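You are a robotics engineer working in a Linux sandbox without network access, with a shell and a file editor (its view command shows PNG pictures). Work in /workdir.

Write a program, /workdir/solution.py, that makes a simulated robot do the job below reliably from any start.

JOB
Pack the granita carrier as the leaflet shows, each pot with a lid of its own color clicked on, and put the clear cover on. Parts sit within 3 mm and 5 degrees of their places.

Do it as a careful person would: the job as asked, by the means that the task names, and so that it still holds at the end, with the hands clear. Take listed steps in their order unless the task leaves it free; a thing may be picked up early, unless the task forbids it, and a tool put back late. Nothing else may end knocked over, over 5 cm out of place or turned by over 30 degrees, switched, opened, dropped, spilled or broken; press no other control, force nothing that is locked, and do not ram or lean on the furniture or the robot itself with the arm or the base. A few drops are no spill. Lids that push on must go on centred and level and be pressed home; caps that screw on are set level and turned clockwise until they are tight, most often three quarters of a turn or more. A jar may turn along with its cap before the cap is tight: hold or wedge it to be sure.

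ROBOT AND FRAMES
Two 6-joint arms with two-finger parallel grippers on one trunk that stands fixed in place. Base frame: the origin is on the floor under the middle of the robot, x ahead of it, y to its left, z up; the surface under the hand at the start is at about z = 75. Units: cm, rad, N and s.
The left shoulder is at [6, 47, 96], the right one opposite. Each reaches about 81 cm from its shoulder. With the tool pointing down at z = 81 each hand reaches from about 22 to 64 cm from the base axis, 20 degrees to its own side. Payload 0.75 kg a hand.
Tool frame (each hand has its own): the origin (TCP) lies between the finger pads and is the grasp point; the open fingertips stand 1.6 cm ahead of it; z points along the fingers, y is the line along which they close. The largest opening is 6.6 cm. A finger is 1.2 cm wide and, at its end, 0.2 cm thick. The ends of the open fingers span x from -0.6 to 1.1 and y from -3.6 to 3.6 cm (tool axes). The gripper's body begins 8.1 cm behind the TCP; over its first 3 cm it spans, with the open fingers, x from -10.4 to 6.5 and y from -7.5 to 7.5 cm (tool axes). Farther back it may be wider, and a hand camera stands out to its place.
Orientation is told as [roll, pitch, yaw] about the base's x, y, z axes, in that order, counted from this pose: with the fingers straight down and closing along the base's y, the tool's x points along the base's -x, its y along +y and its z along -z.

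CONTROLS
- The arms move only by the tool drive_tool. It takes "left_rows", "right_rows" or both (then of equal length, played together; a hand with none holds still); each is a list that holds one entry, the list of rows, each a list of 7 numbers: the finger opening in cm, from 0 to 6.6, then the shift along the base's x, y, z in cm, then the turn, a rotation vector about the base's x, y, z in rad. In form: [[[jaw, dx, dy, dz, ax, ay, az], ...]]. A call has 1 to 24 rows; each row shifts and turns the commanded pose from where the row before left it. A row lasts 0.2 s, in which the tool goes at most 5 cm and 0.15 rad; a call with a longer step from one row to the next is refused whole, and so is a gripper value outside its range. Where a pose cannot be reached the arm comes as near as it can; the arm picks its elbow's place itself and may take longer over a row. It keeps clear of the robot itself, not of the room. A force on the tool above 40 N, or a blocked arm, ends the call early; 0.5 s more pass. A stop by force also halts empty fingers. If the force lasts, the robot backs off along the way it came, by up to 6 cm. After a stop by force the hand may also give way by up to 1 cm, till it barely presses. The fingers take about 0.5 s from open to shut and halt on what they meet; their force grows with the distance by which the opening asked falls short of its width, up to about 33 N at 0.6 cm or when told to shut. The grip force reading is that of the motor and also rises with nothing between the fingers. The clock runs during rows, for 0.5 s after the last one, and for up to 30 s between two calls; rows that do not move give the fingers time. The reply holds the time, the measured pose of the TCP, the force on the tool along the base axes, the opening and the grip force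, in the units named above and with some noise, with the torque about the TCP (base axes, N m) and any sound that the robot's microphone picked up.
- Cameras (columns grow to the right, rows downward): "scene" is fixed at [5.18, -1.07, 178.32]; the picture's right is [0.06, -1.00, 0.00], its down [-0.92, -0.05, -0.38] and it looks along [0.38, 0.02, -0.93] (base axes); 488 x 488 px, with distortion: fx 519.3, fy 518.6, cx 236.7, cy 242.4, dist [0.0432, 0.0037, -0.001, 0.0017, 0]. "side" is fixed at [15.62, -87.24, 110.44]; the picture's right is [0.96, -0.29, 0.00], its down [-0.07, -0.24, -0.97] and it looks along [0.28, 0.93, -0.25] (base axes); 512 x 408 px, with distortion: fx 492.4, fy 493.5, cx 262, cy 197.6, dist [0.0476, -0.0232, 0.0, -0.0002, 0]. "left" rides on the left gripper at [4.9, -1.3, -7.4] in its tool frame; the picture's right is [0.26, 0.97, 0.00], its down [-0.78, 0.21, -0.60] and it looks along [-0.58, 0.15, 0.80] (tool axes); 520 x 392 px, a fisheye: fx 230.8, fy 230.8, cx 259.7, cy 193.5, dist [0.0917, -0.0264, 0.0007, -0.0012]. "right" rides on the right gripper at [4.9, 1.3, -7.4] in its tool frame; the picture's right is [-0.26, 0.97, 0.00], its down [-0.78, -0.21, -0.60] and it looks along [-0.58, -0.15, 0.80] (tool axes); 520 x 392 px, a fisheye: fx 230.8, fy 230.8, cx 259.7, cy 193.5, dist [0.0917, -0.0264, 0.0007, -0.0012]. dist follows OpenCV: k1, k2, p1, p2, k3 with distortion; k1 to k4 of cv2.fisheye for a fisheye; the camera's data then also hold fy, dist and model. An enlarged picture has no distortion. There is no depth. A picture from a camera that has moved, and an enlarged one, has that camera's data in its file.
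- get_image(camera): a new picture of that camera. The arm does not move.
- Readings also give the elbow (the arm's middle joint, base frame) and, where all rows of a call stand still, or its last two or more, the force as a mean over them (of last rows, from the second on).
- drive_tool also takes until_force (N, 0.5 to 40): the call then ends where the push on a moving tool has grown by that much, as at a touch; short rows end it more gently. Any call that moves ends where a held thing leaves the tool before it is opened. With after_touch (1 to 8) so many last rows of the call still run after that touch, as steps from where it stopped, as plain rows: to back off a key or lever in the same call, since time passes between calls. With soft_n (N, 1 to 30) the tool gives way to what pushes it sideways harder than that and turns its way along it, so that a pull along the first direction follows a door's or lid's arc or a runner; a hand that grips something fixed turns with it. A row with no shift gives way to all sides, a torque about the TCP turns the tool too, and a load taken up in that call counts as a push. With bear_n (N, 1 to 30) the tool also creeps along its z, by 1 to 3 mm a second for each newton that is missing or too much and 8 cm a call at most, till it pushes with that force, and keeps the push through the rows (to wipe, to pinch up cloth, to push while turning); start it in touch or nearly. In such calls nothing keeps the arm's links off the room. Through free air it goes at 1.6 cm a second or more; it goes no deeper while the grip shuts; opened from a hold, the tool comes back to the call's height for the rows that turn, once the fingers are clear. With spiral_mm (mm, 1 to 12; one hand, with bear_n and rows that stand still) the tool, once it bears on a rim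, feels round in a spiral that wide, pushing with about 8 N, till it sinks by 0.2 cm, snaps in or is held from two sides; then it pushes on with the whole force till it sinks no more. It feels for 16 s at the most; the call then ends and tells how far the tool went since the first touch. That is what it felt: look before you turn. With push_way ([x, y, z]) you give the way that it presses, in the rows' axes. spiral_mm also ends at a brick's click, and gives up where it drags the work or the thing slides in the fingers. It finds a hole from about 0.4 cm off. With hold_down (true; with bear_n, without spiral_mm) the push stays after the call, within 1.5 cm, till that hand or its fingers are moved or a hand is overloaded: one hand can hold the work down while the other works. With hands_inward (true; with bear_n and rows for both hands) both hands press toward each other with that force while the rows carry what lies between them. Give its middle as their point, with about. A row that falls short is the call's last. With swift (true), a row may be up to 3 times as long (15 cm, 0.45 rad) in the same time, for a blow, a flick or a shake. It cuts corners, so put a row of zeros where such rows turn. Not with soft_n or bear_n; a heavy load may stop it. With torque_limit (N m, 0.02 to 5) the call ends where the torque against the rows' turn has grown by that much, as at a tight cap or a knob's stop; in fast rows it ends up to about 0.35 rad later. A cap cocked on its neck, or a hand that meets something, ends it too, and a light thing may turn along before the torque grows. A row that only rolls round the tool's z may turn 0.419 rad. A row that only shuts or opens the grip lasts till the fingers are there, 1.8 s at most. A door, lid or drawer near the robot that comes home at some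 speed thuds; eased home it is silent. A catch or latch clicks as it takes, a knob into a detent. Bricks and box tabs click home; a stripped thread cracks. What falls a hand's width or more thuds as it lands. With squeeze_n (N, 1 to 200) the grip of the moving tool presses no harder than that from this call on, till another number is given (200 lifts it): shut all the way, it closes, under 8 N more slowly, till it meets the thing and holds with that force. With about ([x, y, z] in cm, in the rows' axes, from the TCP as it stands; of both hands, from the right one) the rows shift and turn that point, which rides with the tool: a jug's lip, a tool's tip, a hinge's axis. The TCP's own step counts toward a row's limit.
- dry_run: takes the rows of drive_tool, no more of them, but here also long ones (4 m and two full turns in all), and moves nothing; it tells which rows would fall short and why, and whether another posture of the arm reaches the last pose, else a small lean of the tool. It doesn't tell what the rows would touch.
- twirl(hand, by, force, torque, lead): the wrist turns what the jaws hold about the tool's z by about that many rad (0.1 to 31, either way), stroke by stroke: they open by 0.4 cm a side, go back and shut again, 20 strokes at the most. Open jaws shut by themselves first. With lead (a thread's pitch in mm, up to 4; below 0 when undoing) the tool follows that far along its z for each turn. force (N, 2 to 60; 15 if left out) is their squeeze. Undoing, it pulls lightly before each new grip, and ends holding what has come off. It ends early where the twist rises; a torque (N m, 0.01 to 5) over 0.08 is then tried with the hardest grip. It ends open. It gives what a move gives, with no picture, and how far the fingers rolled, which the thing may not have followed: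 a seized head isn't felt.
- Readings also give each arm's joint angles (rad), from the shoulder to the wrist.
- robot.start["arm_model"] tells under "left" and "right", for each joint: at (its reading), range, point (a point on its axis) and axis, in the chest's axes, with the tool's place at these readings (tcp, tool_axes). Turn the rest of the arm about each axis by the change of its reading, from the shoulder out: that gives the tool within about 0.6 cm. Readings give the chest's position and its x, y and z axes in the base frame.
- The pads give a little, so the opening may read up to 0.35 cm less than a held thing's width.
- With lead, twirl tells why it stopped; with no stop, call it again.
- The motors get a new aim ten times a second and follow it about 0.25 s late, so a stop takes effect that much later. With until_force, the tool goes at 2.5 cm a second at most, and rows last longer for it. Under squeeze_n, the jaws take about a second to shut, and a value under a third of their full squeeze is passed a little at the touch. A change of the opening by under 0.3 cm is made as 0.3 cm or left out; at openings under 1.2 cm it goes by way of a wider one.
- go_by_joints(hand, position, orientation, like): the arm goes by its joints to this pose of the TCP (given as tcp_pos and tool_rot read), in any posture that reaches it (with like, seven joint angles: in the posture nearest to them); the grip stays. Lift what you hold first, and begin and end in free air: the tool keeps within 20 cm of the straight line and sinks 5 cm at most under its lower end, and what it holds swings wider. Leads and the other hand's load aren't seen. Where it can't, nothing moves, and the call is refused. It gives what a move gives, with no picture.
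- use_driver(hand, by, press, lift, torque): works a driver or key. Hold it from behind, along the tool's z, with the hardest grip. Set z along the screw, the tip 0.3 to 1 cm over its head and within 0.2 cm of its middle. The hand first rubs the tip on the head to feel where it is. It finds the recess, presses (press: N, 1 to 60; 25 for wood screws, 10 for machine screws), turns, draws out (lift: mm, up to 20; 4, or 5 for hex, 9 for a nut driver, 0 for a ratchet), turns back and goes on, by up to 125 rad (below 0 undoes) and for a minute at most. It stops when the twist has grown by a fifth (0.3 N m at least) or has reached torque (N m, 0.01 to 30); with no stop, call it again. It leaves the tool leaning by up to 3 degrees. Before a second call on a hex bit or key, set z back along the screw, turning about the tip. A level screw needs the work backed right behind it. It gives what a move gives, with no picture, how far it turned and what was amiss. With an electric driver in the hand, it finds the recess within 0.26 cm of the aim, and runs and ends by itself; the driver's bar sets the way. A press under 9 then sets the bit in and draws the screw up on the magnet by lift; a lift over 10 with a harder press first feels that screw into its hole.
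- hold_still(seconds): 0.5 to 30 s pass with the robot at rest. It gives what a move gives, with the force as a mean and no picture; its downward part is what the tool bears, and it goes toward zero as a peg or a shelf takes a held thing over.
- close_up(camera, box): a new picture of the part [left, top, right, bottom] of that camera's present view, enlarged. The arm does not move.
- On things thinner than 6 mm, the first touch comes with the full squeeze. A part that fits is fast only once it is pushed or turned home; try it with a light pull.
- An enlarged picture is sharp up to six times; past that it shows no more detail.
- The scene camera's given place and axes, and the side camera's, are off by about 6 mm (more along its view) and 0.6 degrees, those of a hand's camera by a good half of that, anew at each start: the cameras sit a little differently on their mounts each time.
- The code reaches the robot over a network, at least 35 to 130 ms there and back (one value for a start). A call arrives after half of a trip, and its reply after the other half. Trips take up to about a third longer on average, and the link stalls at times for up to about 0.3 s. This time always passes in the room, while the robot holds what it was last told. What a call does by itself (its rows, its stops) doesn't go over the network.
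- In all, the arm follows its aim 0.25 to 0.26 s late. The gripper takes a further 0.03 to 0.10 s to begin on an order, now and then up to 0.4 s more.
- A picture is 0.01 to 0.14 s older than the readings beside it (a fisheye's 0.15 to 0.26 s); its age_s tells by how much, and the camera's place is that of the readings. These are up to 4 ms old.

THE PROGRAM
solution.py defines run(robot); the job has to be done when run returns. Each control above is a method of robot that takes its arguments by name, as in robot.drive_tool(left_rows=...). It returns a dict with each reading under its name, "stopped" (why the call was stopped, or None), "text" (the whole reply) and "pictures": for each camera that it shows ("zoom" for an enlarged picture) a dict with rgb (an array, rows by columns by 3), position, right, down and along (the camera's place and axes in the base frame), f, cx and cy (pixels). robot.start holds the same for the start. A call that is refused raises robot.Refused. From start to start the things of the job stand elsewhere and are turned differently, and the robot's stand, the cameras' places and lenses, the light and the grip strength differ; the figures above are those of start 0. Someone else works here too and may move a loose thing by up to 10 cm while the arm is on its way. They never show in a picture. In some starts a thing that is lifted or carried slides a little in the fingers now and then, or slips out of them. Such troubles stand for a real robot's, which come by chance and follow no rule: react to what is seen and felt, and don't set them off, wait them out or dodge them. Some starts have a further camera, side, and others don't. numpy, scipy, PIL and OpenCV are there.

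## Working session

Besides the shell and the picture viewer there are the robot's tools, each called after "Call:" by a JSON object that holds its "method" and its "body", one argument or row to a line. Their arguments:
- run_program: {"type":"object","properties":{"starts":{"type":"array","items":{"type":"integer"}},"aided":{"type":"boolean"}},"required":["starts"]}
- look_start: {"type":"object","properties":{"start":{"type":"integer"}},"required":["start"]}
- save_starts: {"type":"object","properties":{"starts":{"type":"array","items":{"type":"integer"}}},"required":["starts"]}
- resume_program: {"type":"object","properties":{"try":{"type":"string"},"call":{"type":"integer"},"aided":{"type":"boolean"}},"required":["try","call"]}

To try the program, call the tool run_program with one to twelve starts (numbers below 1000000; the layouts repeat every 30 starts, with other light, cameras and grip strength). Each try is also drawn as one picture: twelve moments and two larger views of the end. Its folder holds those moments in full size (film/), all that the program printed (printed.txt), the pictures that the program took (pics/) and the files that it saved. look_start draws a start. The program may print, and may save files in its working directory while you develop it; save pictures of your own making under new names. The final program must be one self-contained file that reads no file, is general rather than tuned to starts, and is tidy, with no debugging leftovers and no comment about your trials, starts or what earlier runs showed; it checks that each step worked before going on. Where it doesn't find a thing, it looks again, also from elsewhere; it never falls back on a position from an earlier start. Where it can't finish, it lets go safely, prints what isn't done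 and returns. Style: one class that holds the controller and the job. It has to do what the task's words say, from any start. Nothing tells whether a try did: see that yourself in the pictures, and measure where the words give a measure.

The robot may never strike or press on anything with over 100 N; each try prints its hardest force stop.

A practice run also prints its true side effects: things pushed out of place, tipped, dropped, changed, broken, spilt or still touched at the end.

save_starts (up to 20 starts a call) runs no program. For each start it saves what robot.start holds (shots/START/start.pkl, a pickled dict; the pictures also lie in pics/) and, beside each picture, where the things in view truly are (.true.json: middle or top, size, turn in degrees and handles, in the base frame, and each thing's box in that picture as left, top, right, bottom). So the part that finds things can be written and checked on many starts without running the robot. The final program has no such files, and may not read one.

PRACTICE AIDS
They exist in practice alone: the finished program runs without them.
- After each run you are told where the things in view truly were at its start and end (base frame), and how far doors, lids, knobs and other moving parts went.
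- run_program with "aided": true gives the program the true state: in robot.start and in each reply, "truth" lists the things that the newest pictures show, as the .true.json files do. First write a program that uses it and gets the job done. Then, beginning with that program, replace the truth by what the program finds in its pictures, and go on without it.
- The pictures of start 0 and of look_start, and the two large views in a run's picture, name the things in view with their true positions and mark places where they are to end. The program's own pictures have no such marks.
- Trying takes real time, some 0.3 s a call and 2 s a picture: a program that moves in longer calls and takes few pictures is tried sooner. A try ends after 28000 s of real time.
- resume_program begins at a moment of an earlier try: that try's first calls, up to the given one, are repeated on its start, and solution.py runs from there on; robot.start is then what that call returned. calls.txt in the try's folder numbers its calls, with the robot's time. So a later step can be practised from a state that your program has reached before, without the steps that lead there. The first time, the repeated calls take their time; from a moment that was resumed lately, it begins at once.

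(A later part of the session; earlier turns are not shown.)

```bash
cd /workdir && cat src/j_handling.py
```

```text
    # ------------------------------------------------------------------------
    # Taking and placing
    # ------------------------------------------------------------------------

    def hover(self, arm, T, height):
        return within_reach(arm.shoulder, raised(T, height), FULL_REACH - 0.1)

    def descend(self, arm, goal, point, step, steer=0.6, push=0.5):
        """Lowers a point of the tool in steps, straight above where it is in the goal pose, till it is there or rests.

        It rests when it has stayed behind its aim by push (cm). Returns how far above the goal it is.
        """
        bias, owed = arm.bias, 0.0
        for _ in range(40):
            error = apply(goal, point) - apply(arm.tool.T, point)
            if error[2] > -0.08 or owed > push:
                break
            drop = min(step, 0.2) if owed > 0.2 else np.clip(-error[2], 0.15, step)
            if self.nudge(arm, np.r_[np.clip(steer * error[:2], -0.6 * drop, 0.6 * drop), -drop], point):
                break
            sunk = apply(goal, point)[2] - error[2] - apply(arm.tool.T, point)[2]
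            owed = max(0.0, owed + drop - 1.3 * sunk)
            bias = bias if owed > 0.1 else arm.bias
        arm.bias = bias
        return apply(arm.tool.T, point)[2] - apply(goal, point)[2]

    def locate(self, arm, thing):
        """Finds with the hand's camera exactly where a thing stands that the hand is about to take."""
        base, view = chain(thing)[-1], self.picture(arm.camera)
        if base is thing or not thing.period or thing.name == "cover":
            mover = thing if thing.name == "cover" else base
            free, targets = [(mover, spread([0.6, 0.6, 0], [0, 0, 4 * (thing.period > 0)]))], [thing]
        else:
            free = [(base, spread([0.6, 0.6, 0], [0, 0, 4])), (thing, spread([0.3, 0.05, 0], [4, 0, 0.5]))]
            targets = [base, thing]
        arm.tool.T = arm.reckoned
        result = self.observe(arm, [view], targets, free, (24, 12, 6, 3))
        if result.share[0] < 0.35:
            raise Failed(f"the {label(base)} is not where it was")
        gone = [other for other in self.missed(view)
                if norm(gap(arm.tool.T, other.T)[:2]) < 20 and not among(other, [self.rack, *self.doubted])]
        if gone:
            self.doubted += gone
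            raise Failed(f"the {label(gone[0])} seems to have been moved")

    def grip(self, leg):
        """Goes to a thing and closes the fingers on it."""
        arm, thing = leg.arm, leg.thing

        def grasp():
            T = world(thing)
            return planar(*apply(T, (0, 0, thing.tips))[:2], T[2, 3], yaw_of(T)) @ leg.turn @ leg.grip

        arm.jaw = leg.opening
        self.travel(arm, self.hover(arm, grasp(), thing.height - thing.tips + 4))
        self.locate(arm, thing)
        self.move(arm, [self.hover(arm, grasp(), thing.height - thing.tips + 0.8)], 1.2)
        self.locate(arm, thing)
        if leg.opening < thing.width + 1.2:
            self.align(arm, raised(grasp(), thing.height - thing.tips + 0.2), PAD)
        if self.descend(arm, grasp(), PAD, 0.7, 0.8) > 0.5:
            raise Failed(f"the fingers met something beside the {label(thing)}")
        self.set_jaw(arm, 0, 6, squeeze_n=thing.squeeze)
        offset = apply(inverse(arm.tool.T), apply(grasp(), PAD)) - PAD
        self.note("gripped", offset, arm.width)
        if not self.grips(arm, thing):
            raise Failed(f"the fingers did not close on the {label(thing)}")
        thing.T, thing.parent, arm.held = pose(offset * [1, 0, 1]) @ inverse(leg.grip), arm.tool, thing

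    @staticmethod
    def grips(arm, thing):
        return -min(0.45, 0.6 * thing.width) < arm.width - thing.width < 0.3

    def watch(self, arm, seat):
        """Measures how the held thing lies in the fingers and where the hand is against the seat."""
        thing, bases = arm.held, chain(seat.parent)[::-1]
        if not self.grips(arm, thing):
            raise Failed(f"the {label(thing)} has slipped out")
        views = [self.picture(arm.camera)]
        free = list(zip(bases, (STAYING if thing.name == "cover" else SHIFTING, spread([0.06, 0.06, 0], 0))))
        if bases:
            points = np.r_[mark(bases[0]), mark(thing)]
            views.append(self.zoom(self.scene, points))
            if seat.parent is self.carrier and is_slab(thing):
                views += self.side_views(points)
            self.observe(arm, views, bases, free, (20, 10, 5))
        before = thing.T
        find_slide(views, thing, self.in_sight())
        self.note("slide", twist(inverse(before) @ thing.T))
        play = spread([0.12, 0.08, 0.12], [2, 1.2, 2 * (thing.period > 0)])
        result = self.observe(arm, views, [thing, *bases], [(thing, play), *free], (6, 4, 3))
        if result.share[0] < 0.35 or bases and result.share[1] < (0.25 if thing.name == "cover" else 0.45):
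            raise Failed(f"the {label(thing)} or its place is not where it should be")

    def align(self, arm, goal, point):
        """Shifts the tool till a point of it is where it is in the goal pose."""
        for _ in range(6):
            error = apply(goal, point) - apply(arm.tool.T, point)
            if norm(error[:2]) < 0.06 and error[2] > -0.2:
                break
            self.nudge(arm, np.r_[0.7 * error[:2], np.clip(0.6 * error[2], -0.4, 0.1)], point)

    @staticmethod
    def goal(leg, height=0.0):
        """The tool pose that holds the thing so far above the end of its leg."""
        return raised(world(leg.end), height) @ leg.end_turn @ inverse(leg.thing.T)

    def error(self, leg):
        """The shift and turn by which the held thing is off the end of its leg."""
        return gap(world(leg.end) @ leg.end_turn, world(leg.thing))

    def line_up(self, leg):
        """Brings the held thing exactly over the mouth of its seat."""
        arm, depth = leg.arm, leg.end.depth
        self.move(arm, [self.goal(leg, depth + 1.4)], 1.0)
        self.watch(arm, leg.end)
        if norm(wrist_of(self.goal(leg, depth)) - arm.shoulder) > FULL_REACH + 0.5:
            raise Failed(f"the {label(leg.thing)} has turned in the fingers")
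        self.move(arm, [self.goal(leg, depth + 1.4), self.goal(leg, depth + 0.7)], 0.36)
        self.align(arm, self.goal(leg, depth + 0.2), leg.thing.T[:3, 3])
        self.note("aligned", self.error(leg))

    def slide_in(self, leg):
        """Lowers the held thing into a close seat. True if it is home, or so far in that it can be let go."""
        arm, thing, depth = leg.arm, leg.thing, leg.end.depth
        self.line_up(leg)
        if self.descend(arm, self.goal(leg, max(depth - 1.0, 0)), thing.T[:3, 3], 0.16) < 0.3:
            self.descend(arm, self.goal(leg, -0.15), thing.T[:3, 3], 0.45, push=0.45)
        error = self.error(leg)
        self.note("down", error, arm.force)
        if 0.3 < error[2] < depth - 1.1:
            self.watch(arm, leg.end)
            ends = apply(inverse(world(leg.end)) @ world(thing), [(s * thing.points[:, 0].max(), 0, 0) for s in SIGNS])
            self.note("part way", ends.ravel()[:5])
            return (ends[:, 2] < depth - 1.2).all() and (abs(ends[:, 1]) < 0.25).all()
        return error[2] < 0.3 and norm(error[:2]) < 0.35

    def set_in(self, leg):
        """Lowers a pot to just above the floor of its cell, since a push on the floor would make it stray."""
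        arm, foot = leg.arm, leg.thing.T[:3, 3]
        self.move(arm, [self.goal(leg, leg.end.depth + 0.7)], 1.0)
        self.align(arm, self.goal(leg, leg.end.depth), foot)
        if self.descend(arm, self.goal(leg, 0.3), foot, 0.6, push=0.6) > 0.4:
            return False
        self.align(arm, self.goal(leg, 0.1), foot)
        self.note("down", self.error(leg), arm.force)
        return True

    def click_on(self, leg):
        """Sets the held lid on its pot and presses till it snaps."""
        arm, foot = leg.arm, leg.thing.T[:3, 3]
        self.line_up(leg)
        height = self.descend(arm, self.goal(leg, 0.1), foot, 0.16, push=0.4)
        self.note("down", self.error(leg), arm.force)
        if height > 0.3:
            return False
        self.push(arm, self.goal(leg), foot, 36)
        return self.clicked

    def push(self, arm, goal, point, force):
        """Presses down with a point of the tool, a little past a snap or up to a force, and takes the push off again."""
        self.clicked, bias = False, arm.bias
        for _ in range(12):
            last = self.clicked
            error = apply(goal, point) - apply(arm.tool.T, point)
            stopped = self.nudge(arm, np.r_[np.clip(error[:2], -0.25, 0.25), -0.45], point)
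            if stopped or last or arm.force[2] > force or error[2] > 0.5:
                break
        self.note("press", (apply(arm.tool.T, point) - apply(goal, point)) * 10, arm.force, self.clicked)
        arm.bias = bias
        self.relax(arm)

    def centre(self, arm, pot):
        """Carries a pot, by the lid that is fast on it, to the middle of its cell."""
        foot = arm.held.T[:3, 3]
        cell = min(CELLS, key=lambda cell: norm(pot.T[:2, 3] - cell))
        middle = apply(self.carrier.T, (*cell, FLOOR + LID_SEAT + 0.15))
        goal = pose(middle - apply(arm.tool.T, foot)) @ arm.tool.T
        for _ in range(3):
            rise = apply(goal, foot)[2] - apply(arm.tool.T, foot)[2]
            if rise > 0.03:
                self.nudge(arm, np.array([0, 0, min(rise + 0.1, 0.3)]), foot)
        self.align(arm, goal, foot)
        self.note("centred", (apply(arm.tool.T, foot) - middle) * 10)
        pot.T = planar(*apply(inverse(self.carrier.T) @ arm.tool.T, foot)[:2], FLOOR)

    def put(self, leg):
        """Carries the held thing to the end of its leg and lets go of it there."""
        arm, thing, seat = leg.arm, leg.thing, leg.end
        tops = [world(other)[2, 3] + other.height for other in self.obstacles() if among(chain(seat)[-1], chain(other))]
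        self.travel(arm, self.hover(arm, self.goal(leg), max([seat.depth + 1, *(tops - world(seat)[2, 3])]) + 1))
        self.watch(arm, seat)
        if seat.parent is None:
            self.move(arm, [self.goal(leg, 1.0)], 1.0)
            if placed := self.descend(arm, self.goal(leg, 0.3), thing.T[:3, 3], 0.35, push=0.7) < 0.4:
                self.descend(arm, self.goal(leg, -0.3), thing.T[:3, 3], 0.25, push=0.35)
        else:
            insert = dict(pot=self.set_in, lid=self.click_on).get(thing.name, self.slide_in)
            for _ in range(3):
                if placed := insert(leg):
                    break
                self.move(arm, [raised(arm.tool.T, seat.depth + 1.0 - self.error(leg)[2])], 0.6)
        if not placed:
            raise Failed(f"the {label(thing)} did not go into place")
        if thing.name == "lid" and seat.parent:
            self.centre(arm, seat.parent)
        self.let_go(arm, seat.parent)

    def let_go(self, arm, parent):
        """Opens the fingers and withdraws them, for a slab in the carrier a little aside to where its face shows."""
        thing = arm.held
        thing.T, thing.parent, arm.held = (inverse(world(parent)) if parent else np.eye(4)) @ world(thing), parent, None
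        if parent is None:
            thing.T = planar(*thing.T[:2, 3], TABLE, yaw_of(thing.T))
        elif not thing.period:
            thing.T = planar(0, 0, LID_SEAT) if thing.name == "lid" else planar(*thing.T[:2, 3], FLOOR)
        self.set_jaw(arm, openings(thing)[0], 4)
        above = self.hover(arm, arm.tool.T, thing.height - thing.tips + 2.5)
        aside = within_reach(arm.shoulder, above @ pose((0, -3 * arm.side, 0)), FULL_REACH - 0.1)
        free = thing.period and clearance(aside, hand_points(round(arm.jaw, 1)), self.obstacles())[0] > 1
        self.move(arm, [above, aside] if free and parent is self.carrier else [above], 0.8)

    def inspect(self, arm, thing, seat):
        """Measures how a slab or the cover lies in its seat. Returns how high its highest end stands above its place."""
        nominal = min(seat.T @ turns_of(thing), key=lambda T: norm(gap(T, thing.T)[3:]))
        views, outcomes = [self.picture(arm.camera), self.zoom(self.scene, mark(self.carrier))], []
        if self.covered():
            self.observe(arm, views, [self.carrier], [], (6, 3))
        elif self.observe(arm, views, [self.carrier], [(self.carrier, SHIFTING)], (12, 6, 3)).share[0] < 0.45:
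            raise Failed("the carrier has moved")
        else:
            views += self.side_views(mark(self.carrier))
        for thing.T in (thing.T, *(raised(nominal, height) for height in (0, 0.7, 1.4, 2.1))):
            result = fit(views, [thing], self.in_sight(), [(thing, thing.play)], (8, 5, 3))
            outcomes.append((result.found[0] * result.share[0] ** 2, thing.T))
        thing.T = max(outcomes, key=lambda outcome: outcome[0])[1]
        self.note("RESULT", gap(nominal, thing.T), np.array([(a, 10 * gap(nominal, T)[2]) for a, T in outcomes]).ravel().round(1))
        self.show(views, [thing, self.carrier])
        return (apply(thing.T, thing.points) - apply(nominal, thing.points))[:, 2].max()

    def press_home(self, arm, thing):
        """Presses with the shut fingertips on a slab's top, toward its higher end."""
        tip = finger_tip(1)[0].vertices * [1, 0, 1]
        tip = tip[apply(arm.tool.T, tip)[:, 2].argmin()]
        top = apply(world(thing), (np.clip(100 * thing.T[2, 0], -3, 3), 0, thing.height))
        goal = pose(top - apply(arm.tool.T, tip)) @ arm.tool.T
        self.set_jaw(arm, 0, 4, squeeze_n=5)
        self.move(arm, [raised(goal, 1.0)], 0.8)
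        self.align(arm, raised(goal, 0.3), tip)
        self.descend(arm, raised(goal, FLOOR - thing.T[2, 3] - 0.3), tip, 0.3, push=0.9)
        self.note("pressed", (apply(arm.tool.T, tip) - top) * 10, arm.force)
        above = self.hover(arm, goal, 2.5)
        self.move(arm, [above], 0.8)
        self.set_jaw(arm, 3, 3, squeeze_n=200)

    def note(self, *args):
        pass

    def show(self, *args):
        pass
```

```bash
cd /workdir && cat src/i_planning.py src/c_things.py
```

```text
    # ------------------------------------------------------------------------
    # Planning: which hand takes which thing how, and whether by way of a spot that both hands reach
    # ------------------------------------------------------------------------

    def stop(self, thing, seat, opening, slant=np.eye(4)):
        """Per arm and grip, what it costs to hold a thing at a seat, and how the thing is then turned.

        rest is what it will cost to go on from there.
        """
        T = world(seat)
        obstacles = [other for other in self.obstacles(thing) if other.name in ("leaflet", "carrier", "cover", "rack")
                     or norm(world(other)[:2, 3] - T[:2, 3]) < 28]
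        costs, turns = zip(*(hold_costs(arm, thing, T @ slant, opening, seat.depth + 1, obstacles) for arm in self.arms))
        return Record(thing=thing, seat=seat, opening=opening, cost=np.array(costs) + seat.cost,
                      turns=slant @ np.array(turns), rest=0.0)

    def entries(self, thing, seat):
        """The poses in which a thing can be let go for its seat: upright, or for a slab tilted in the pocket's mouth."""
        yield seat
        for tilt in (8, 14, 20) if thing.name in ("spoon packet", "freezer pack") else ():
            side = np.sign(apply(inverse(world(seat)), (0, 0, TABLE))[1])
            edge = (0, side * thing.width / 2, 0)
            mouth = pose(np.add(edge, (0, side * (0.07 - 0.55 * np.tan(tilt * DEG)), 2.45)), (-side * tilt * DEG, 0, 0))
            yield make_seat(seat.T @ mouth @ pose(np.negative(edge)), seat.parent, 0.75, cost=0.5 + tilt / 20, home=seat)

    def free_spots(self, thing):
        """Seats among the other things where one can be put down: some that both hands reach, and some for each hand."""
        if "divider" in thing.name:
            slots = [make_seat(planar(x, y, 1.2), self.rack, 0.75) for name, x, y in RACK_SLOTS if name == thing.name]
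            others = [world(other)[:3, 3] for other in self.all_of(thing.name)]
            return [slot for slot in slots if norm(others - world(slot)[:3, 3]).min() > 1.5]
        spots = AREA[::4, ::4].reshape(-1, 2)
        spots = spots[(spots @ self.border[:, :2].T + self.border[:, 2]).max(1) < -1.5]
        reaches = np.array([norm(spots - arm.shoulder[:2]) for arm in self.arms])
        chosen = []
        for yaw in np.arange(0, np.pi, np.pi / 6) if thing.period else [0]:
            poses = np.array([planar(x, y, TABLE, yaw) for x, y in spots])
            room = clearance(poses, thing.points[thing.points[:, 2] < 3][::2], self.obstacles(thing), 3.0)
            fits = (room > 0.9) & ((apply(planar(0, 0, 0, yaw), thing.points[::9])[:, None, :2] + spots)
                                   @ self.border[:, :2].T + self.border[:, 2] < 1.5).all((0, 2))
            for reach, count in zip((reaches.max(0), *reaches), (2, 1, 1) if thing.period else (10, 3, 3)):
                cost = np.where(fits & (reach < 76), np.maximum(reach, 54) / 4 + reaches.max(0) / 20 - room, np.inf)
                for _ in range(count):
                    if np.isfinite(cost.min()):
                        chosen.append(make_seat(poses[cost.argmin()], depth=1.0))
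                        fits &= norm(spots - spots[cost.argmin()]) > 3
                        cost[~fits] = np.inf
        return chosen

    def starts(self, thing):
        """The ways to begin with a thing: as it is held, or with the fingers wide or narrow, and on a slab also aslant."""
        if is_held(thing):
            cost = np.array([[0 if arm.held is thing else np.inf] for arm in self.arms])
            return [Record(thing=thing, opening=0, cost=cost, turns=np.tile(np.eye(4), (2, 1, 1, 1)))]
        ways = [(openings(thing)[1], 0, 0), (round(thing.width + 1, 1), 0, 0.7)]
        if thing.name in ("spoon packet", "freezer pack") and thing.parent is None:
            ways += [(openings(thing)[1], sign * tilt, 0.5 + tilt / 20) for sign in SIGNS for tilt in (6, 12)]
        return [self.stop(thing, make_seat(world(thing), depth=2.0, cost=cost), opening,
                          pose((0, 0, thing.tips), (tilt * DEG, 0, 0)) @ pose((0, 0, -thing.tips)))
                for opening, tilt, cost in ways]

    def leg(self, here, there):
        """The best hand and grip from one stop to another. Two easy legs cost less than one hard one."""
        grips, costs = grips_of(here.thing)
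        total = here.cost + there.cost + costs
        for arm, tried, place in here.thing.setbacks:
            if place is None or norm(place - world(there.seat)[:3, 3]) < 2.5:
                alike = np.einsum("nij,ij->n", grips[:, :3, :3], tried[:3, :3]) > 2.97
                total[[one is arm for one in self.arms]] += 0.4 + alike
        hand, grip = np.unravel_index(total.argmin(), total.shape)
        return Record(cost=total.min() ** 2 + 4.5 + there.rest, thing=here.thing, arm=self.arms[hand], end=there.seat,
                      grip=grips[grip], opening=here.opening, turn=here.turns[hand, grip], end_turn=there.turns[hand, grip])

    def cheapest(self, starts, ends):
        return min(itertools.starmap(self.leg, itertools.product(starts, ends)), key=lambda leg: leg.cost)

    def plan(self, things, seat, spare=()):
        """The next leg on the cheapest way of one of some like things to a seat, which may lead over relay spots."""
        twin = make_thing(seat.name, seat.colour)
        mover, (narrow, wide) = things[0] if is_held(things[0]) else twin, openings(twin)
        starts = [start for thing in things for start in self.starts(thing)]
        best = self.cheapest(starts, [self.stop(mover, end, narrow) for end in self.entries(twin, seat)])
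        if best.cost > 11 and not (np.isfinite(best.cost) and max(thing.relays for thing in things) > 2):
            ends = [self.stop(twin, end, narrow) for end in self.entries(twin, seat)]
            relays = [self.stop(twin, spot, wide) for spot in [*self.free_spots(twin), *spare]]
            for onward in (ends, ends + relays):
                for relay in relays:
                    relay.rest = self.cheapest([relay], onward).cost
            if mover is not twin:
                relays = [Record(**vars(self.stop(mover, relay.seat, wide)) | dict(rest=relay.rest)) for relay in relays]
            best = min([best, self.cheapest(starts, relays)] if relays else [best], key=lambda leg: leg.cost)
        return best

    def list_seats(self, layout):
        """What goes where, in the leaflet's steps. Within a step, the places far from the left hand come first."""
        def seat(name, colour, x, y, z=FLOOR, yaw=0.0, depth=RIM - FLOOR):
            one = make_seat(planar(x, y, z, yaw), self.carrier, depth, name=name, colour=colour, filled=None)
            one.home = one
            return one

        steps = [[seat("long divider", None, 0, -1.1)],
                 [seat("short divider", None, 3 * s, -1.1, yaw=np.pi / 2) for s in SIGNS],
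                 [seat("freezer pack", None, 10.2 * s, -1.1, yaw=np.pi / 2) for s in SIGNS],
                 [seat("spoon packet", None, 0, 6.0)],
                 [seat("pot", colour, *cell) for cell, colour in zip(CELLS, layout)],
                 [seat("lid", colour, *cell, FLOOR + LID_SEAT, depth=0.7) for cell, colour in zip(CELLS, layout)],
                 [seat("cover", None, 0, 0, LEDGE, depth=RIM - LEDGE)]]
        return [sorted(step, key=lambda one: -norm(world(one)[:3, 3] - self.arms[0].shoulder)) for step in steps]


# ----------------------------------------------------------------------------
# The things of the job. Each has its origin in the middle of its foot, x along its length.
# The carrier's y points to its spoon pocket.
# ----------------------------------------------------------------------------

FLOOR, RIM, LEDGE, LID_SEAT = 1.0, 4.2, 3.2, 4.85
CELLS = [(x, y) for y in (1.9, -4.1) for x in (-6.0, 0.0, 6.0)]
RACK_SLOTS = (("long divider", 0, 0), ("short divider", -6.65, -4.84), ("short divider", 6.65, -4.84))
LEAFLET_LEAN = pose(turn=(60 * DEG, 0, 0))
PANEL, PANEL_SCALE = np.array([10.2, 5.4]), 0.41
SIGNS = (-1, 1)
NOWHERE = pose((0, 0, -500))
SHIFTING, STAYING = spread([0.3, 0.3, 0], [0, 0, 1]), spread([0.02, 0.02, 0], [0, 0, 0.05])
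STOCK = [("carrier",), ("rack",), ("leaflet",), ("freezer pack",), ("freezer pack",), ("cover",), ("spoon packet",),
         *[(name, colour) for name in ("pot", "lid") for colour in 2 * FLAVOURS]]


def carrier_shape():
    parts = [block("blue", (-11.2, 11.2), (-6.9, 6.9), (0, FLOOR)),
             block("white", (-11.2, 11.2), (4.7, 5.1), (FLOOR, 4.0), (0, 0.05, 0))]
    for s in SIGNS:
        for x, y, heights in ((12.2, 7.85, (0, RIM)), (12.7, 8.4, (2.7, LEDGE))):
            end = ((11.2, y), (x - 0.6, y), (x - 0.18, y - 0.18), (x, y - 0.6))
            parts.append(solid("blue", [(s * a, t * b, z) for t in SIGNS for z in heights for a, b in end]))
            parts.append(block("blue", (-11.2, 11.2), (s * 6.9, s * y), heights))
        parts.append(block("white", (s * 8.8, s * 9.2), (-6.9, 4.7), (FLOOR, 4.0), (0.05, 0, 0)))
        corner = ((11.2, FLOOR), (11.2, 4.0), (6.18, FLOOR), (6.18, 3.8), (6.38, 4.0))
        parts.append(solid("white", [(s * x, y, z) for y in (5.1, 6.9) for x, z in corner]))
        for t in SIGNS:
            rib = t * np.array([0.26, 0.6])
            parts.append(block("white", (s * 8.8, s * 8.3), rib - 1.1, (FLOOR, 3.8), (0, 0.1, 0)))
            parts += [block("white", rib + 3 * s, ys, (FLOOR, 3.8), (0.1, 0, 0)) for ys in ((4.2, 4.7), (-6.9, -6.4))]
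    return parts


def rack_shape():
    parts = [block("wood", (-13.45, 13.45), (-6.25, 1.4), (0, 1.2), (0, 0, 0.6))]
    for name, x, y in RACK_SLOTS:
        reach = 9.4 if name == "long divider" else 6.4
        parts += [block("wood", (x - reach, x + reach), (y + s * 0.28, y + s * 0.65), (1.2, 1.95)) for s in SIGNS]
    return parts


def divider_shape(spans, whole, notched):
    return ([block("grey", (spans[0][0], spans[-1][1]), (-0.2, 0.2), whole)]
            + [block("grey", span, (-0.2, 0.2), notched) for span in spans])


def pot_shape(colour):
    """A pot with its white band. Its glossy foot mirrors the table and shows no clear outline."""
    levels = ((colour, 0, 2.97), ("white", 2.97, 3.76), (colour, 3.76, 5.4))
    parts = [turned(paint, *[(2.11 + 0.24 * z / 5.4, z) for z in heights]) for paint, *heights in levels]
    foot, clear = parts[0], parts[0].points[:, 2] > 2.5
    foot.points, foot.tangents, foot.faces = foot.points[clear], foot.tangents[clear], foot.faces[clear]
    return parts


def handle_shape():
    return ([rounded("blue", (-4.48, 4.48), (-0.68, 0.68), (7.2, 8.6), 0.3)]
            + [rounded("blue", (s * 3.2, s * 4.42), (-0.61, 0.61), (5.8, 7.7), 0.18) for s in SIGNS])


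def on_leaflet(x, y, lift=0.0):
    """The point of the leaflet at which its picture from above shows a place in the carrier."""
    return apply(LEAFLET_LEAN, (*(PANEL + PANEL_SCALE * np.array([x, y])), lift))


def leaflet_shape():
    board = solid("white", apply(LEAFLET_LEAN, list(itertools.product((-21.2, 21.2), (0, 30), (-0.3, 0)))), 1.0)
    return [board, solid("blue", [on_leaflet(*corner) for corner in itertools.product((-12.7, 12.7), (-8.4, 8.4), (0, 0.01))])]


@functools.cache
def kind(name, colour=None):
    """Shape, collision hull and grip data of a kind of thing.

    period: the turn after which it looks the same (0 if round); width: what the fingers close on;
    tips: height down to which the fingers reach; spots: where along its length they may take it;
    squeeze: N; play: how it can lie in its seat.
    """
    def made(shape, hull=None, period=np.pi, **grip):
        hull = hull or [solid("table", np.vstack([part.vertices for part in shape]))]
        return dict(name=name, colour=colour, shape=shape, hull=hull, period=period,
                    height=bounds(hull)[1][2], points=skin(hull, 1.0), **grip)

    slot, pocket = spread([0.04, 0.04, 0.4], [0.5, 2, 0.2]), spread([0.1, 0.06, 0.4], [1, 2, 0.4])
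    if name == "carrier":
        return made(carrier_shape(), carrier_shape(), 2 * np.pi, paint="blue")
    if name == "rack":
        return made(rack_shape(), rack_shape(), 2 * np.pi, paint="wood")
    if name == "leaflet":
        return made(leaflet_shape(), leaflet_shape()[:1], 2 * np.pi, paint="blue")
    if name == "long divider":
        shape = divider_shape(((-8.75, -3.28), (-2.72, 2.72), (3.28, 8.75)), (0, 1.6), (1.6, 3.2))
        return made(shape, paint="grey", width=0.4, tips=1.5, spots=(0, 1.5, 4.7, 6.2), squeeze=33, play=slot)
    if name == "short divider":
        shape = divider_shape(((-5.75, -0.27), (0.27, 5.75)), (1.6, 3.2), (0, 1.6))
        return made(shape, paint="grey", width=0.4, tips=1.7, spots=(-2.6, 1.8, 2.6, 3.4), squeeze=33, play=slot)
    if name == "freezer pack":
        shape = [rounded("teal", (-5.58, 5.58), (-0.89, 0.89), (0, 6.2), 0.28)]
        hull = [block("teal", (-5.6, 5.6), (-0.9, 0.9), (0, 6.2))]
        return made(shape, hull, paint="teal", width=1.8, tips=4.1, spots=(0, 1.5, 3), squeeze=33, play=pocket)
    if name == "spoon packet":
        shape = [block("wood", (-6, 6), (-0.8, 0.8), (0, 5.6))]
        return made(shape, paint="wood", width=1.6, tips=3.9, spots=(0, 1.5, 3, 4.5), squeeze=20, play=pocket)
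    if name == "pot":
        play = spread([0.3, 0.3, 0.05], [0.3, 0.3, 0])
        return made(pot_shape(colour), period=0, paint=colour, width=4.6, tips=3.8, spots=(0,), squeeze=25, play=play)
    if name == "lid":
        shape, play = [turned(colour, (2.67, 0), (2.67, 1.25), (2.1, 1.7))], spread([0.03, 0.03, 0.05], [0.5, 0.5, 0])
        return made(shape, period=0, paint=colour, width=5.35, tips=0.3, spots=(0,), squeeze=33, play=play)
    hull = [block("table", (-12.65, 12.65), (-8.3, 8.3), (0, 5.8)), block("blue", (-4.5, 4.5), (-0.7, 0.7), (5.8, 8.6))]
    play = spread([0.15, 0.15, 0.4], [1, 1, 1])
    return made(handle_shape(), hull, paint="blue", width=1.4, tips=7.1, spots=(0, 1, 2), squeeze=33, play=play)


def make_thing(name, colour=None, T=NOWHERE, parent=None):
    return frame(T, parent, lost=parent is None, relays=0, tries=0, setbacks=[], **kind(name, colour))


def make_seat(T, parent=None, depth=0.0, cost=0.0, home=None, **more):
    """A place for a thing, so deep below the rim that guides it. home is the seat in the carrier that it leads to."""
    return frame(T, parent, depth=depth, cost=cost, home=home, **more)


def openings(thing):
    """How far the fingers open to let go of a thing, and to take it."""
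    return [round(min(thing.width + give, 6.6), 1) for give in (0.6, 2.0)]


def mark(thing):
    """The corners, in the base frame, of what is coloured in a thing."""
    low, high = bounds([part for part in thing.shape if PAINTS[part.paint] == thing.paint])
    return apply(world(thing), list(itertools.product(*zip(low, high))))


def lose(thing):
    thing.T, thing.parent, thing.lost = NOWHERE, None, True


def is_slab(thing):
    return thing.name.endswith(("divider", "pack", "packet"))


def is_held(thing):
    return hasattr(thing.parent, "hand")


def label(thing):
    return f"{thing.colour} {thing.name}" if thing.colour else thing.name


# ----------------------------------------------------------------------------
# The gripper, in the tool's frame, and the arm
# ----------------------------------------------------------------------------

PAD = np.array([0.35, 0, 1.3])
HAND_LENGTH, UPPER_ARM, FOREARM = 19.98, np.array([5.955, 0, 30.0]), 30.0
JOINT_AXES = (2, 1, 1, 2, 1, 2)
JOINT_LOW = np.array([-3.05, -1.81, 0.2, -3.05, -1.83, -3.05])
JOINT_HIGH = np.array([3.05, 1.22, 3.1, 3.05, 2.2, 3.05])


@functools.cache
def finger_tip(s):
    section = ((1.6, (-0.15, 0.86), (0, 0.1)), (-4.6, (-2.35, 2.1), (0.6, 2.85)))
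    return [solid("black", [(x, s * y, z) for z, xs, ys in section for x in xs for y in ys], 0.12)]


@functools.cache
def finger_root(s):
    bulge = [(1.7 + 1.3 * np.cos(a), s * y, -4.9 + 1.6 * np.sin(a))
             for a in np.arange(8) * np.pi / 4 for y in (0.45, 3.1)]
    return [solid("black", bulge), block("black", (-2.7, 1.9), (s * 0.4, s * 3.2), (-8.1, -4.5))]


@functools.cache
def hand_body():
    return [block("black", (-2.3, 2.1), (-7.6, 7.6), (-10.8, -8.0)),
            block("black", (-12, -3), (-2.4, 2.4), (-14.2, -9.8)),
            block("black", (-3.3, 3.3), (-3.3, 3.3), (-23, -10.8))]


@functools.cache
def hand_points(opening):
    """Points on the fingers, on the gripper's body and on its camera."""
    camera = block("black", (4.6, 6.7), (-2.4, 2.4), (-9.4, -7.4))
    points = [skin(hand_body(), 2.4), skin([camera], 1.3)]
    for s in SIGNS:
        fine, coarse = skin(finger_tip(s), 0.4), skin(finger_tip(s) + finger_root(s), 1.3)
        points.append(np.r_[fine[fine[:, 2] > -1.0], coarse[coarse[:, 2] <= -1.0]] + (0, s * opening / 2, 0))
    return np.vstack(points)


@functools.cache
def limb(length):
    return [block("black", (-3.2, 3.2), (-3.6, 3.6), (-3, length + 3))]


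def links(shoulder, q):
    """Poses of the six joints and of the tool."""
    origins = (shoulder, (0, 0, 0), UPPER_ARM, (0, 0, FOREARM), (0, 0, 0), (0, 0, 0))
    steps = [pose(origin, np.eye(3)[axis] * angle) for origin, axis, angle in zip(origins, JOINT_AXES, q)]
    return list(itertools.accumulate(steps + [pose((0, 0, HAND_LENGTH))], np.matmul))


def forward(shoulder, q):
    return links(shoulder, q)[-1]


def jacobian(shoulder, q):
    *joints, tool = links(shoulder, q)
    axes = np.array([T[:3, axis] for T, axis in zip(joints, JOINT_AXES)])
    return np.c_[np.cross(axes, [tool[:3, 3] - T[:3, 3] for T in joints]), axes].T


def wrist_of(T):
    return T[..., :3, 3] - HAND_LENGTH * T[..., :3, 2]


def joints_for(shoulder, T):
    """Joint angles, with the elbow up and the wrist bent down, for one tool pose or a stack of them."""
    x, y, z = np.moveaxis(wrist_of(T) - shoulder, -1, 0)
    upper, crank = norm(UPPER_ARM), np.arctan2(UPPER_ARM[0], UPPER_ARM[2])
    bend = np.arccos(np.clip((x * x + y * y + z * z - upper ** 2 - FOREARM ** 2) / (2 * upper * FOREARM), -1, 1))
    waist = np.arctan2(y, x)
    pitch = np.arctan2(np.hypot(x, y), z) - np.arctan2(FOREARM * np.sin(bend), upper + FOREARM * np.cos(bend))
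    forearm = Rotation.from_euler("ZY", np.c_[waist.ravel(), (pitch + bend).ravel()])
    M = forearm.inv().as_matrix().reshape(T[..., :3, :3].shape) @ T[..., :3, :3]
    return np.stack([waist, pitch - crank, bend + crank, np.arctan2(M[..., 1, 2], M[..., 0, 2]),
                     np.arccos(np.clip(M[..., 2, 2], -1, 1)), np.arctan2(M[..., 2, 1], -M[..., 2, 0])], -1)


def leaning(heading, lean):
    """The tool with level jaws, its fingers leaning from straight down toward a heading."""
    return pose(turn=(0, 0, heading)) @ pose(turn=(0, np.pi - lean, 0))
```

```bash
cd /workdir && cat src/f_paths.py src/g_control.py
```

```text
# ----------------------------------------------------------------------------
# Paths
# ----------------------------------------------------------------------------

LEVER = np.array([1, 1, 1, 10, 10, 10])

# Views of the carrier for calibration: turn from the shoulder's bearing, lean, distance back, height
LOOKOUTS = ((0, 15, 14, 19), (0, 0, 17, 12), (-45, 10, 11, 15), (-35, 35, 12, 12), (0, 35, 10, 11),
            (40, 30, 10, 11), (45, 10, 14, 14))
FULL_REACH = 59.4


def load_of(q):
    """The share of its greatest load that the shoulder bears."""
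    return max(0.64 * np.sin(q[1] + 0.196) + 0.36 * np.sin(q[1] + q[2]), 0.0)


def sag(q):
    """By how much the motors' aim has to lead the joints against the arm's weight."""
    return np.array([0, -25.5 * load_of(q), -7, 0, -1.2, 0]) / 1000


def friction_play(q):
    """How far the aim can go to either side of that before a joint follows."""
    return np.array([2.8, 4 + 13.3 * load_of(q), 6.4, 2.4, 2.6, 2.4]) / 1000


def within_reach(shoulder, T, reach=57.5):
    """The tool pose, drawn level toward the shoulder as far as is needed to reach it."""
    away = wrist_of(T) - shoulder
    excess = max(norm(away[:2]) - np.sqrt(max(reach ** 2 - away[2] ** 2, 0)), 0)
    return pose(np.r_[-excess * away[:2] / norm(away[:2]), 0]) @ T


def unrolled(T, bearing):
    """The tool pose, turned about the vertical so that its wrist needs no roll for an arm that has this bearing."""
    return pose(turn=(0, 0, bearing - yaw_of(T @ pose(turn=(0, 0, np.pi / 2))) + np.pi / 2)) @ T


def half_way(shoulder, A, B, detour):
    """A pose between two others, nearer to the shoulder, in which the wrist is not rolled."""
    wrist = (wrist_of(A) + wrist_of(B)) / 2
    bearing = np.arctan2(*(wrist - shoulder)[1::-1])
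    T = unrolled(A, bearing)
    T[:3, 3] = wrist - detour * np.array([np.cos(bearing), np.sin(bearing), 0]) + HAND_LENGTH * T[:3, 2]
    return T


def sweep(waypoints, pitch):
    """Tool poses along a path on which the wrist goes straight from each waypoint to the next."""
    poses = [waypoints[0]]
    for A, B in zip(waypoints, waypoints[1:]):
        shift, turn = wrist_of(B) - wrist_of(A), gap(A, B)[3:]
        count = int(max(norm(B[:3, 3] - A[:3, 3]) / pitch, norm(turn) / (0.035 * pitch))) + 1
        for share in np.arange(1, count + 1) / count:
            T = pose(turn=share * turn) @ A
            T[:3, 3] = wrist_of(A) + share * shift + HAND_LENGTH * T[:3, 2]
            poses.append(T)
    return np.array(poses)


def grips_of(thing):
    """The ways to hold a thing: tool poses in its frame, leaning along its length, and what each costs."""
    if is_held(thing):
        return inverse(thing.T)[None], np.zeros(1)
    grips, costs = [], []
    for lean, spot in itertools.product(np.arange(0, 61, 7.5) * DEG, thing.spots):
        T = pose((-spot, 0, 0)) @ leaning(0, lean) @ pose(-PAD)
        grips.append(raised(T, thing.tips - apply(T, finger_tip(1)[0].vertices)[:, 2].min()))
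        costs.append(0.5 * (lean / (45 * DEG)) ** 2 + 0.2 * (spot / 6) ** 2)
    return np.array(grips), np.array(costs)


def turns_of(thing):
    """The turns about its own axis that leave a thing as it looks."""
    return np.array([pose(turn=(0, 0, yaw)) for yaw in np.arange(0, 2 * np.pi - 1e-6, thing.period or 10 * DEG)])


def posture_cost(arm, tools, lift):
    """How awkward tool poses, and a straight lift from them, are for an arm; infinite where it can't do them."""
    q = joints_for(arm.shoulder, tools) - arm.offsets
    away = wrist_of(tools) - arm.shoulder
    stretch = np.maximum(norm(away), norm(away + (0, 0, lift)))
    cost = ((np.maximum(stretch - 52, 0) / 7) ** 2 + (np.maximum(stretch - 57, 0) / 2) ** 2
            + 0.05 * (q[..., 3] ** 2 + q[..., 5] ** 2) + 3 * np.maximum(0.6 - q[..., 4], 0))
    able = (stretch < FULL_REACH) & (q > JOINT_LOW).all(-1) & (q < JOINT_HIGH).all(-1) & (q[..., 4] > 0.25)
    return np.where(able, cost, np.inf)


def hold_costs(arm, thing, T, opening, lift, obstacles):
    """For each grip of a thing at pose T: the least cost over the thing's turns, and the turn that has it."""
    tools = (T @ turns_of(thing))[None] @ grips_of(thing)[0][:, None]
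    cost = posture_cost(arm, tools, lift)
    able = np.isfinite(cost)
    if able.any() and obstacles:
        room = clearance(tools[able], hand_points(opening), obstacles, 1.2)
        room = np.minimum(room, clearance(raised(tools[able], 3), hand_points(opening)[::2], obstacles, 1.2))
        cost[able] += np.where(room > 0.15, 2 * (1 - room / 1.2) ** 2, np.inf)
    return cost.min(1), turns_of(thing)[cost.argmin(1)]


PATIENCE = 7


class Failed(Exception):
    """A step did not work out."""


class Packer:
    """Controls both arms and packs the carrier."""

    def __init__(self, robot):
        self.robot = robot
        self.arms = [self.make_arm("left", 1), self.make_arm("right", -1)]
        self.scene = self.make_camera("scene")
        self.things = [make_thing(*sort) for sort in STOCK]
        self.carrier, self.rack, self.leaflet = self.things[:3]
        self.things += [make_thing(name, None, planar(x, y, 1.2), self.rack) for name, x, y in RACK_SLOTS]
        self.clicked, self.doubted, self.border = False, [], None
        self.steps, self.done, self.mishaps = [], 0, 0
        self.take_readings(robot.start)
        for arm in self.arms:
            arm.aim = forward(arm.shoulder, arm.q)

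    # ------------------------------------------------------------------------
    # The arms
    # ------------------------------------------------------------------------

    def make_camera(self, name, tool=None):
        picture = self.robot.start["pictures"][name]
        camera = frame((inverse(tool.T) if tool else np.eye(4)) @ camera_pose(picture), tool, name=name, tint=None)
        camera.lens = make_view(picture, camera)
        return camera

    def make_arm(self, hand, side):
        tool = frame(self.read_pose(self.robot.start, hand), shape=hand_body(), hand=hand)
        return Record(hand=hand, side=side, shoulder=np.array([6.0, 47.0 * side, 96.0]), tool=tool,
                      camera=self.make_camera(hand, tool), offsets=np.zeros(6), fix=np.eye(4), jaw=6.6, held=None, parked=False,
                      bias=np.zeros(6), sightings=[],
                      tips=[frame(np.eye(4), tool, shape=finger_tip(s)) for s in SIGNS],
                      roots=[frame(np.eye(4), tool, shape=finger_root(s)) for s in SIGNS],
                      limbs=[frame(np.eye(4), shape=limb(30.0)) for _ in range(2)])

    @staticmethod
    def read_pose(reply, hand):
        T = pose(reply[hand + "_tcp_pos"])
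        T[:3, :3] = Rotation.from_euler("xyz", reply[hand + "_tool_rot"]).as_matrix() @ np.diag([-1, 1, -1])
        return T

    def take_readings(self, reply):
        for arm in self.arms:
            arm.q = np.delete(reply[arm.hand + "_joint angles"], 2) * [-arm.side, 1, 1, -arm.side, 1, -arm.side]
            arm.width = min(reply[arm.hand + "_gripper_width"], 6.6)
            arm.force = np.array(reply[arm.hand + "_contact_force"])
            self.place_arm(arm, self.read_pose(reply, arm.hand))

    @staticmethod
    def place_arm(arm, reading):
        """Sets the arm's model from the tool pose that its motors tell."""
        for _ in range(2):
            J = jacobian(arm.shoulder, arm.q) * LEVER[:, None]
            error = gap(forward(arm.shoulder, arm.q), reading) * LEVER
            arm.q = arm.q + np.linalg.solve(J.T @ J + 0.5 * np.eye(6), J.T @ error)
        joints = links(arm.shoulder, arm.q + arm.offsets)
        arm.reckoned = joints[-1] @ inverse(forward(arm.shoulder, arm.q)) @ reading
        arm.tool.T = arm.fix @ arm.reckoned
        arm.limbs[0].T, arm.limbs[1].T = joints[1] @ pose(turn=(0, 0.2, 0)), joints[2]
        for s, tip, root in zip(SIGNS, arm.tips, arm.roots):
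            tip.T = root.T = pose((0, s * arm.width / 2, 0))

    def drive(self, arm, poses, jaw=None, **options):
        """Sends the motors' aim through tool poses. Returns why it was stopped, or None."""
        arm.jaw = arm.jaw if jaw is None else float(jaw)
        rows = []
        for step in map(gap, [arm.aim, *poses], poses):
            count = int(max(norm(step[:3]) / 4.9, norm(step[3:]) / 0.147)) + 1
            rows += [[arm.jaw, *(step / count).tolist()]] * count
        for first in range(0, len(rows), 24):
            reply = self.robot.drive_tool(**{arm.hand + "_rows": [rows[first:first + 24]]}, **options)
            self.take_readings(reply)
            self.clicked |= "snap" in reply["text"] or "click" in reply["text"]
            if reply["stopped"]:
                arm.aim = forward(arm.shoulder, arm.q)
                return reply["stopped"]
        arm.aim = poses[-1]
        return None

    @staticmethod
    def lag(arm):
        return joints_for(arm.shoulder, arm.aim) - arm.q - sag(arm.q)

    def note_lag(self, arm, sense):
        """A joint rests anywhere within its friction's play round the bias, and at the edge if it has just moved."""
        lag, play = self.lag(arm), friction_play(arm.q)
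        arm.bias = np.where(sense, lag - sense * play, np.clip(arm.bias, lag - play, lag + play))

    def move(self, arm, waypoints, speed=3.0, **options):
        """Moves the tool through poses, by at most so many cm a row, leading each joint by its lag."""
        path = joints_for(arm.shoulder, inverse(arm.fix) @ sweep([arm.tool.T, *waypoints], speed)) - arm.offsets
        start, slack, aims = arm.q, self.lag(arm) - arm.bias, []
        for previous, q in zip(path, path[1:]):
            slack = np.clip(slack + 30 * (q - previous), -friction_play(q), friction_play(q))
            aims.append(forward(arm.shoulder, q + sag(q) + arm.bias + slack))
        stopped = self.drive(arm, aims + aims[-1:], **options)
        if not stopped:
            recent = arm.q - start if len(path) < 4 else path[-1] - path[-3]
            self.note_lag(arm, np.where(abs(recent) > 0.003, np.sign(recent), 0))
        return stopped

    def nudge(self, arm, shift, point=PAD, **options):
        """Shifts a point of the tool a little. The aim is not turned, since the motors take turns in coarse steps."""
        J = jacobian(arm.shoulder, arm.q)
        lead = np.linalg.solve(J.T @ J + 1e-4 * np.eye(6), J[:3].T)
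        effect = J[:3] + np.cross(J[3:].T, arm.tool.T[:3, :3] @ point).T
        start, slack, play, step = arm.q, self.lag(arm) - arm.bias, friction_play(arm.q), np.zeros(3)
        for _ in range(60):
            pull = slack + lead @ step
            step += 0.6 * (shift - effect @ (pull - np.clip(pull, -play, play)))
        stopped = self.drive(arm, [pose(step) @ arm.aim] * 2, **options)
        if not stopped:
            moved = arm.q - start
            sense = np.where((abs(moved) > 0.25 * play) & (moved * (lead @ step) > 0), np.sign(moved), 0)
            self.note_lag(arm, sense)
        return stopped

    def set_jaw(self, arm, opening, rows=2, **options):
        return self.drive(arm, [arm.aim] * rows, jaw=np.clip(opening, 0, 6.6), **options)

    def relax(self, arm):
        """Takes the push off whatever the hand touches."""
        self.drive(arm, [forward(arm.shoulder, arm.q + sag(arm.q) + arm.bias)] * 2)

    def obstacles(self, *but):
        """The things that stand about, except some and what rides on those."""
        moving = [*but, *(arm.tool for arm in self.arms)]
        return [thing for thing in self.things if not any(among(node, moving) for node in chain(thing))]

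    def route(self, arm, goal):
        """Waypoints to a tool pose: up, across with room to spare, and down."""
        start, obstacles = arm.tool.T, self.obstacles()
        points = hand_points(round(arm.jaw, 1))
        if arm.held:
            points = np.r_[points, apply(arm.held.T, arm.held.points)]
        options = []
        low, high = sorted((start[2, 3], goal[2, 3]))
        levels = [*(high + np.array([0, 2, 4, 6, 9, 12, 16])), *np.arange(low, high - 2, 3)[::-1]]
        for detour, level in itertools.product((0, 8, 20), levels):
            across = [within_reach(arm.shoulder, raised(T, max(level - T[2, 3], 0)), FULL_REACH - 0.3) for T in (start, goal)]
            if detour:
                across.insert(1, half_way(arm.shoulder, *across, detour))
            poses = sweep(across, 2.0)
            q = joints_for(arm.shoulder, poses) - arm.offsets
            if abs(np.diff(q, axis=0)).max() < 0.5 and (q > JOINT_LOW).all() and (q < JOINT_HIGH).all():
                lowest = (poses[:, 2, :3] @ points.T + poses[:, 2, 3:]).min() - TABLE
                options.append((min(clearance(poses, points, obstacles).min(), lowest), across))
                if options[-1][0] > 1.8:
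                    break
        room, across = max(options, key=lambda option: option[0], default=(-1, None))
        if room < 0.2:
            raise Failed("there is no free way for the arm")
        return [T for T, previous in zip(across + [goal], [start] + across) if norm(gap(previous, T) * LEVER) > 0.05] or [goal]

    def travel(self, arm, goal):
        for other in self.arms:
            if other is not arm:
                self.park(other)
        arm.parked = False
        if stopped := self.move(arm, self.route(arm, goal)):
            raise Failed(f"the {arm.hand} arm was stopped on its way: {stopped}")
        arm.tool.T, arm.fix = arm.reckoned, np.eye(4)

    def park(self, arm):
        """Takes a hand out to its side, looking inward or with its load upright.

        Going there by the joints also tells the motors' aim exactly.
        """
        if arm.parked:
            return
        T = unrolled(arm.tool.T, 0) if arm.held else leaning(-65 * DEG * arm.side, 45 * DEG)
        T[:3, 3] = (28.0, 52.0 * arm.side, 125.0) + HAND_LENGTH * T[:3, 2]
        if not self.carrier.lost or arm.tool.T[2, 3] < TABLE + 18:
            self.move(arm, self.route(arm, T), 3.0 if arm.held else 4.5)
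        try:
            angles = Rotation.from_matrix(T[:3, :3] @ np.diag([-1, 1, -1])).as_euler("xyz")
            self.take_readings(self.robot.go_by_joints(hand=arm.hand, position=T[:3, 3].tolist(), orientation=angles.tolist()))
            arm.aim, arm.bias = T, np.zeros(6)
            self.note_lag(arm, np.zeros(6))
        except self.robot.Refused:
            self.move(arm, [T])
        arm.parked = True
```

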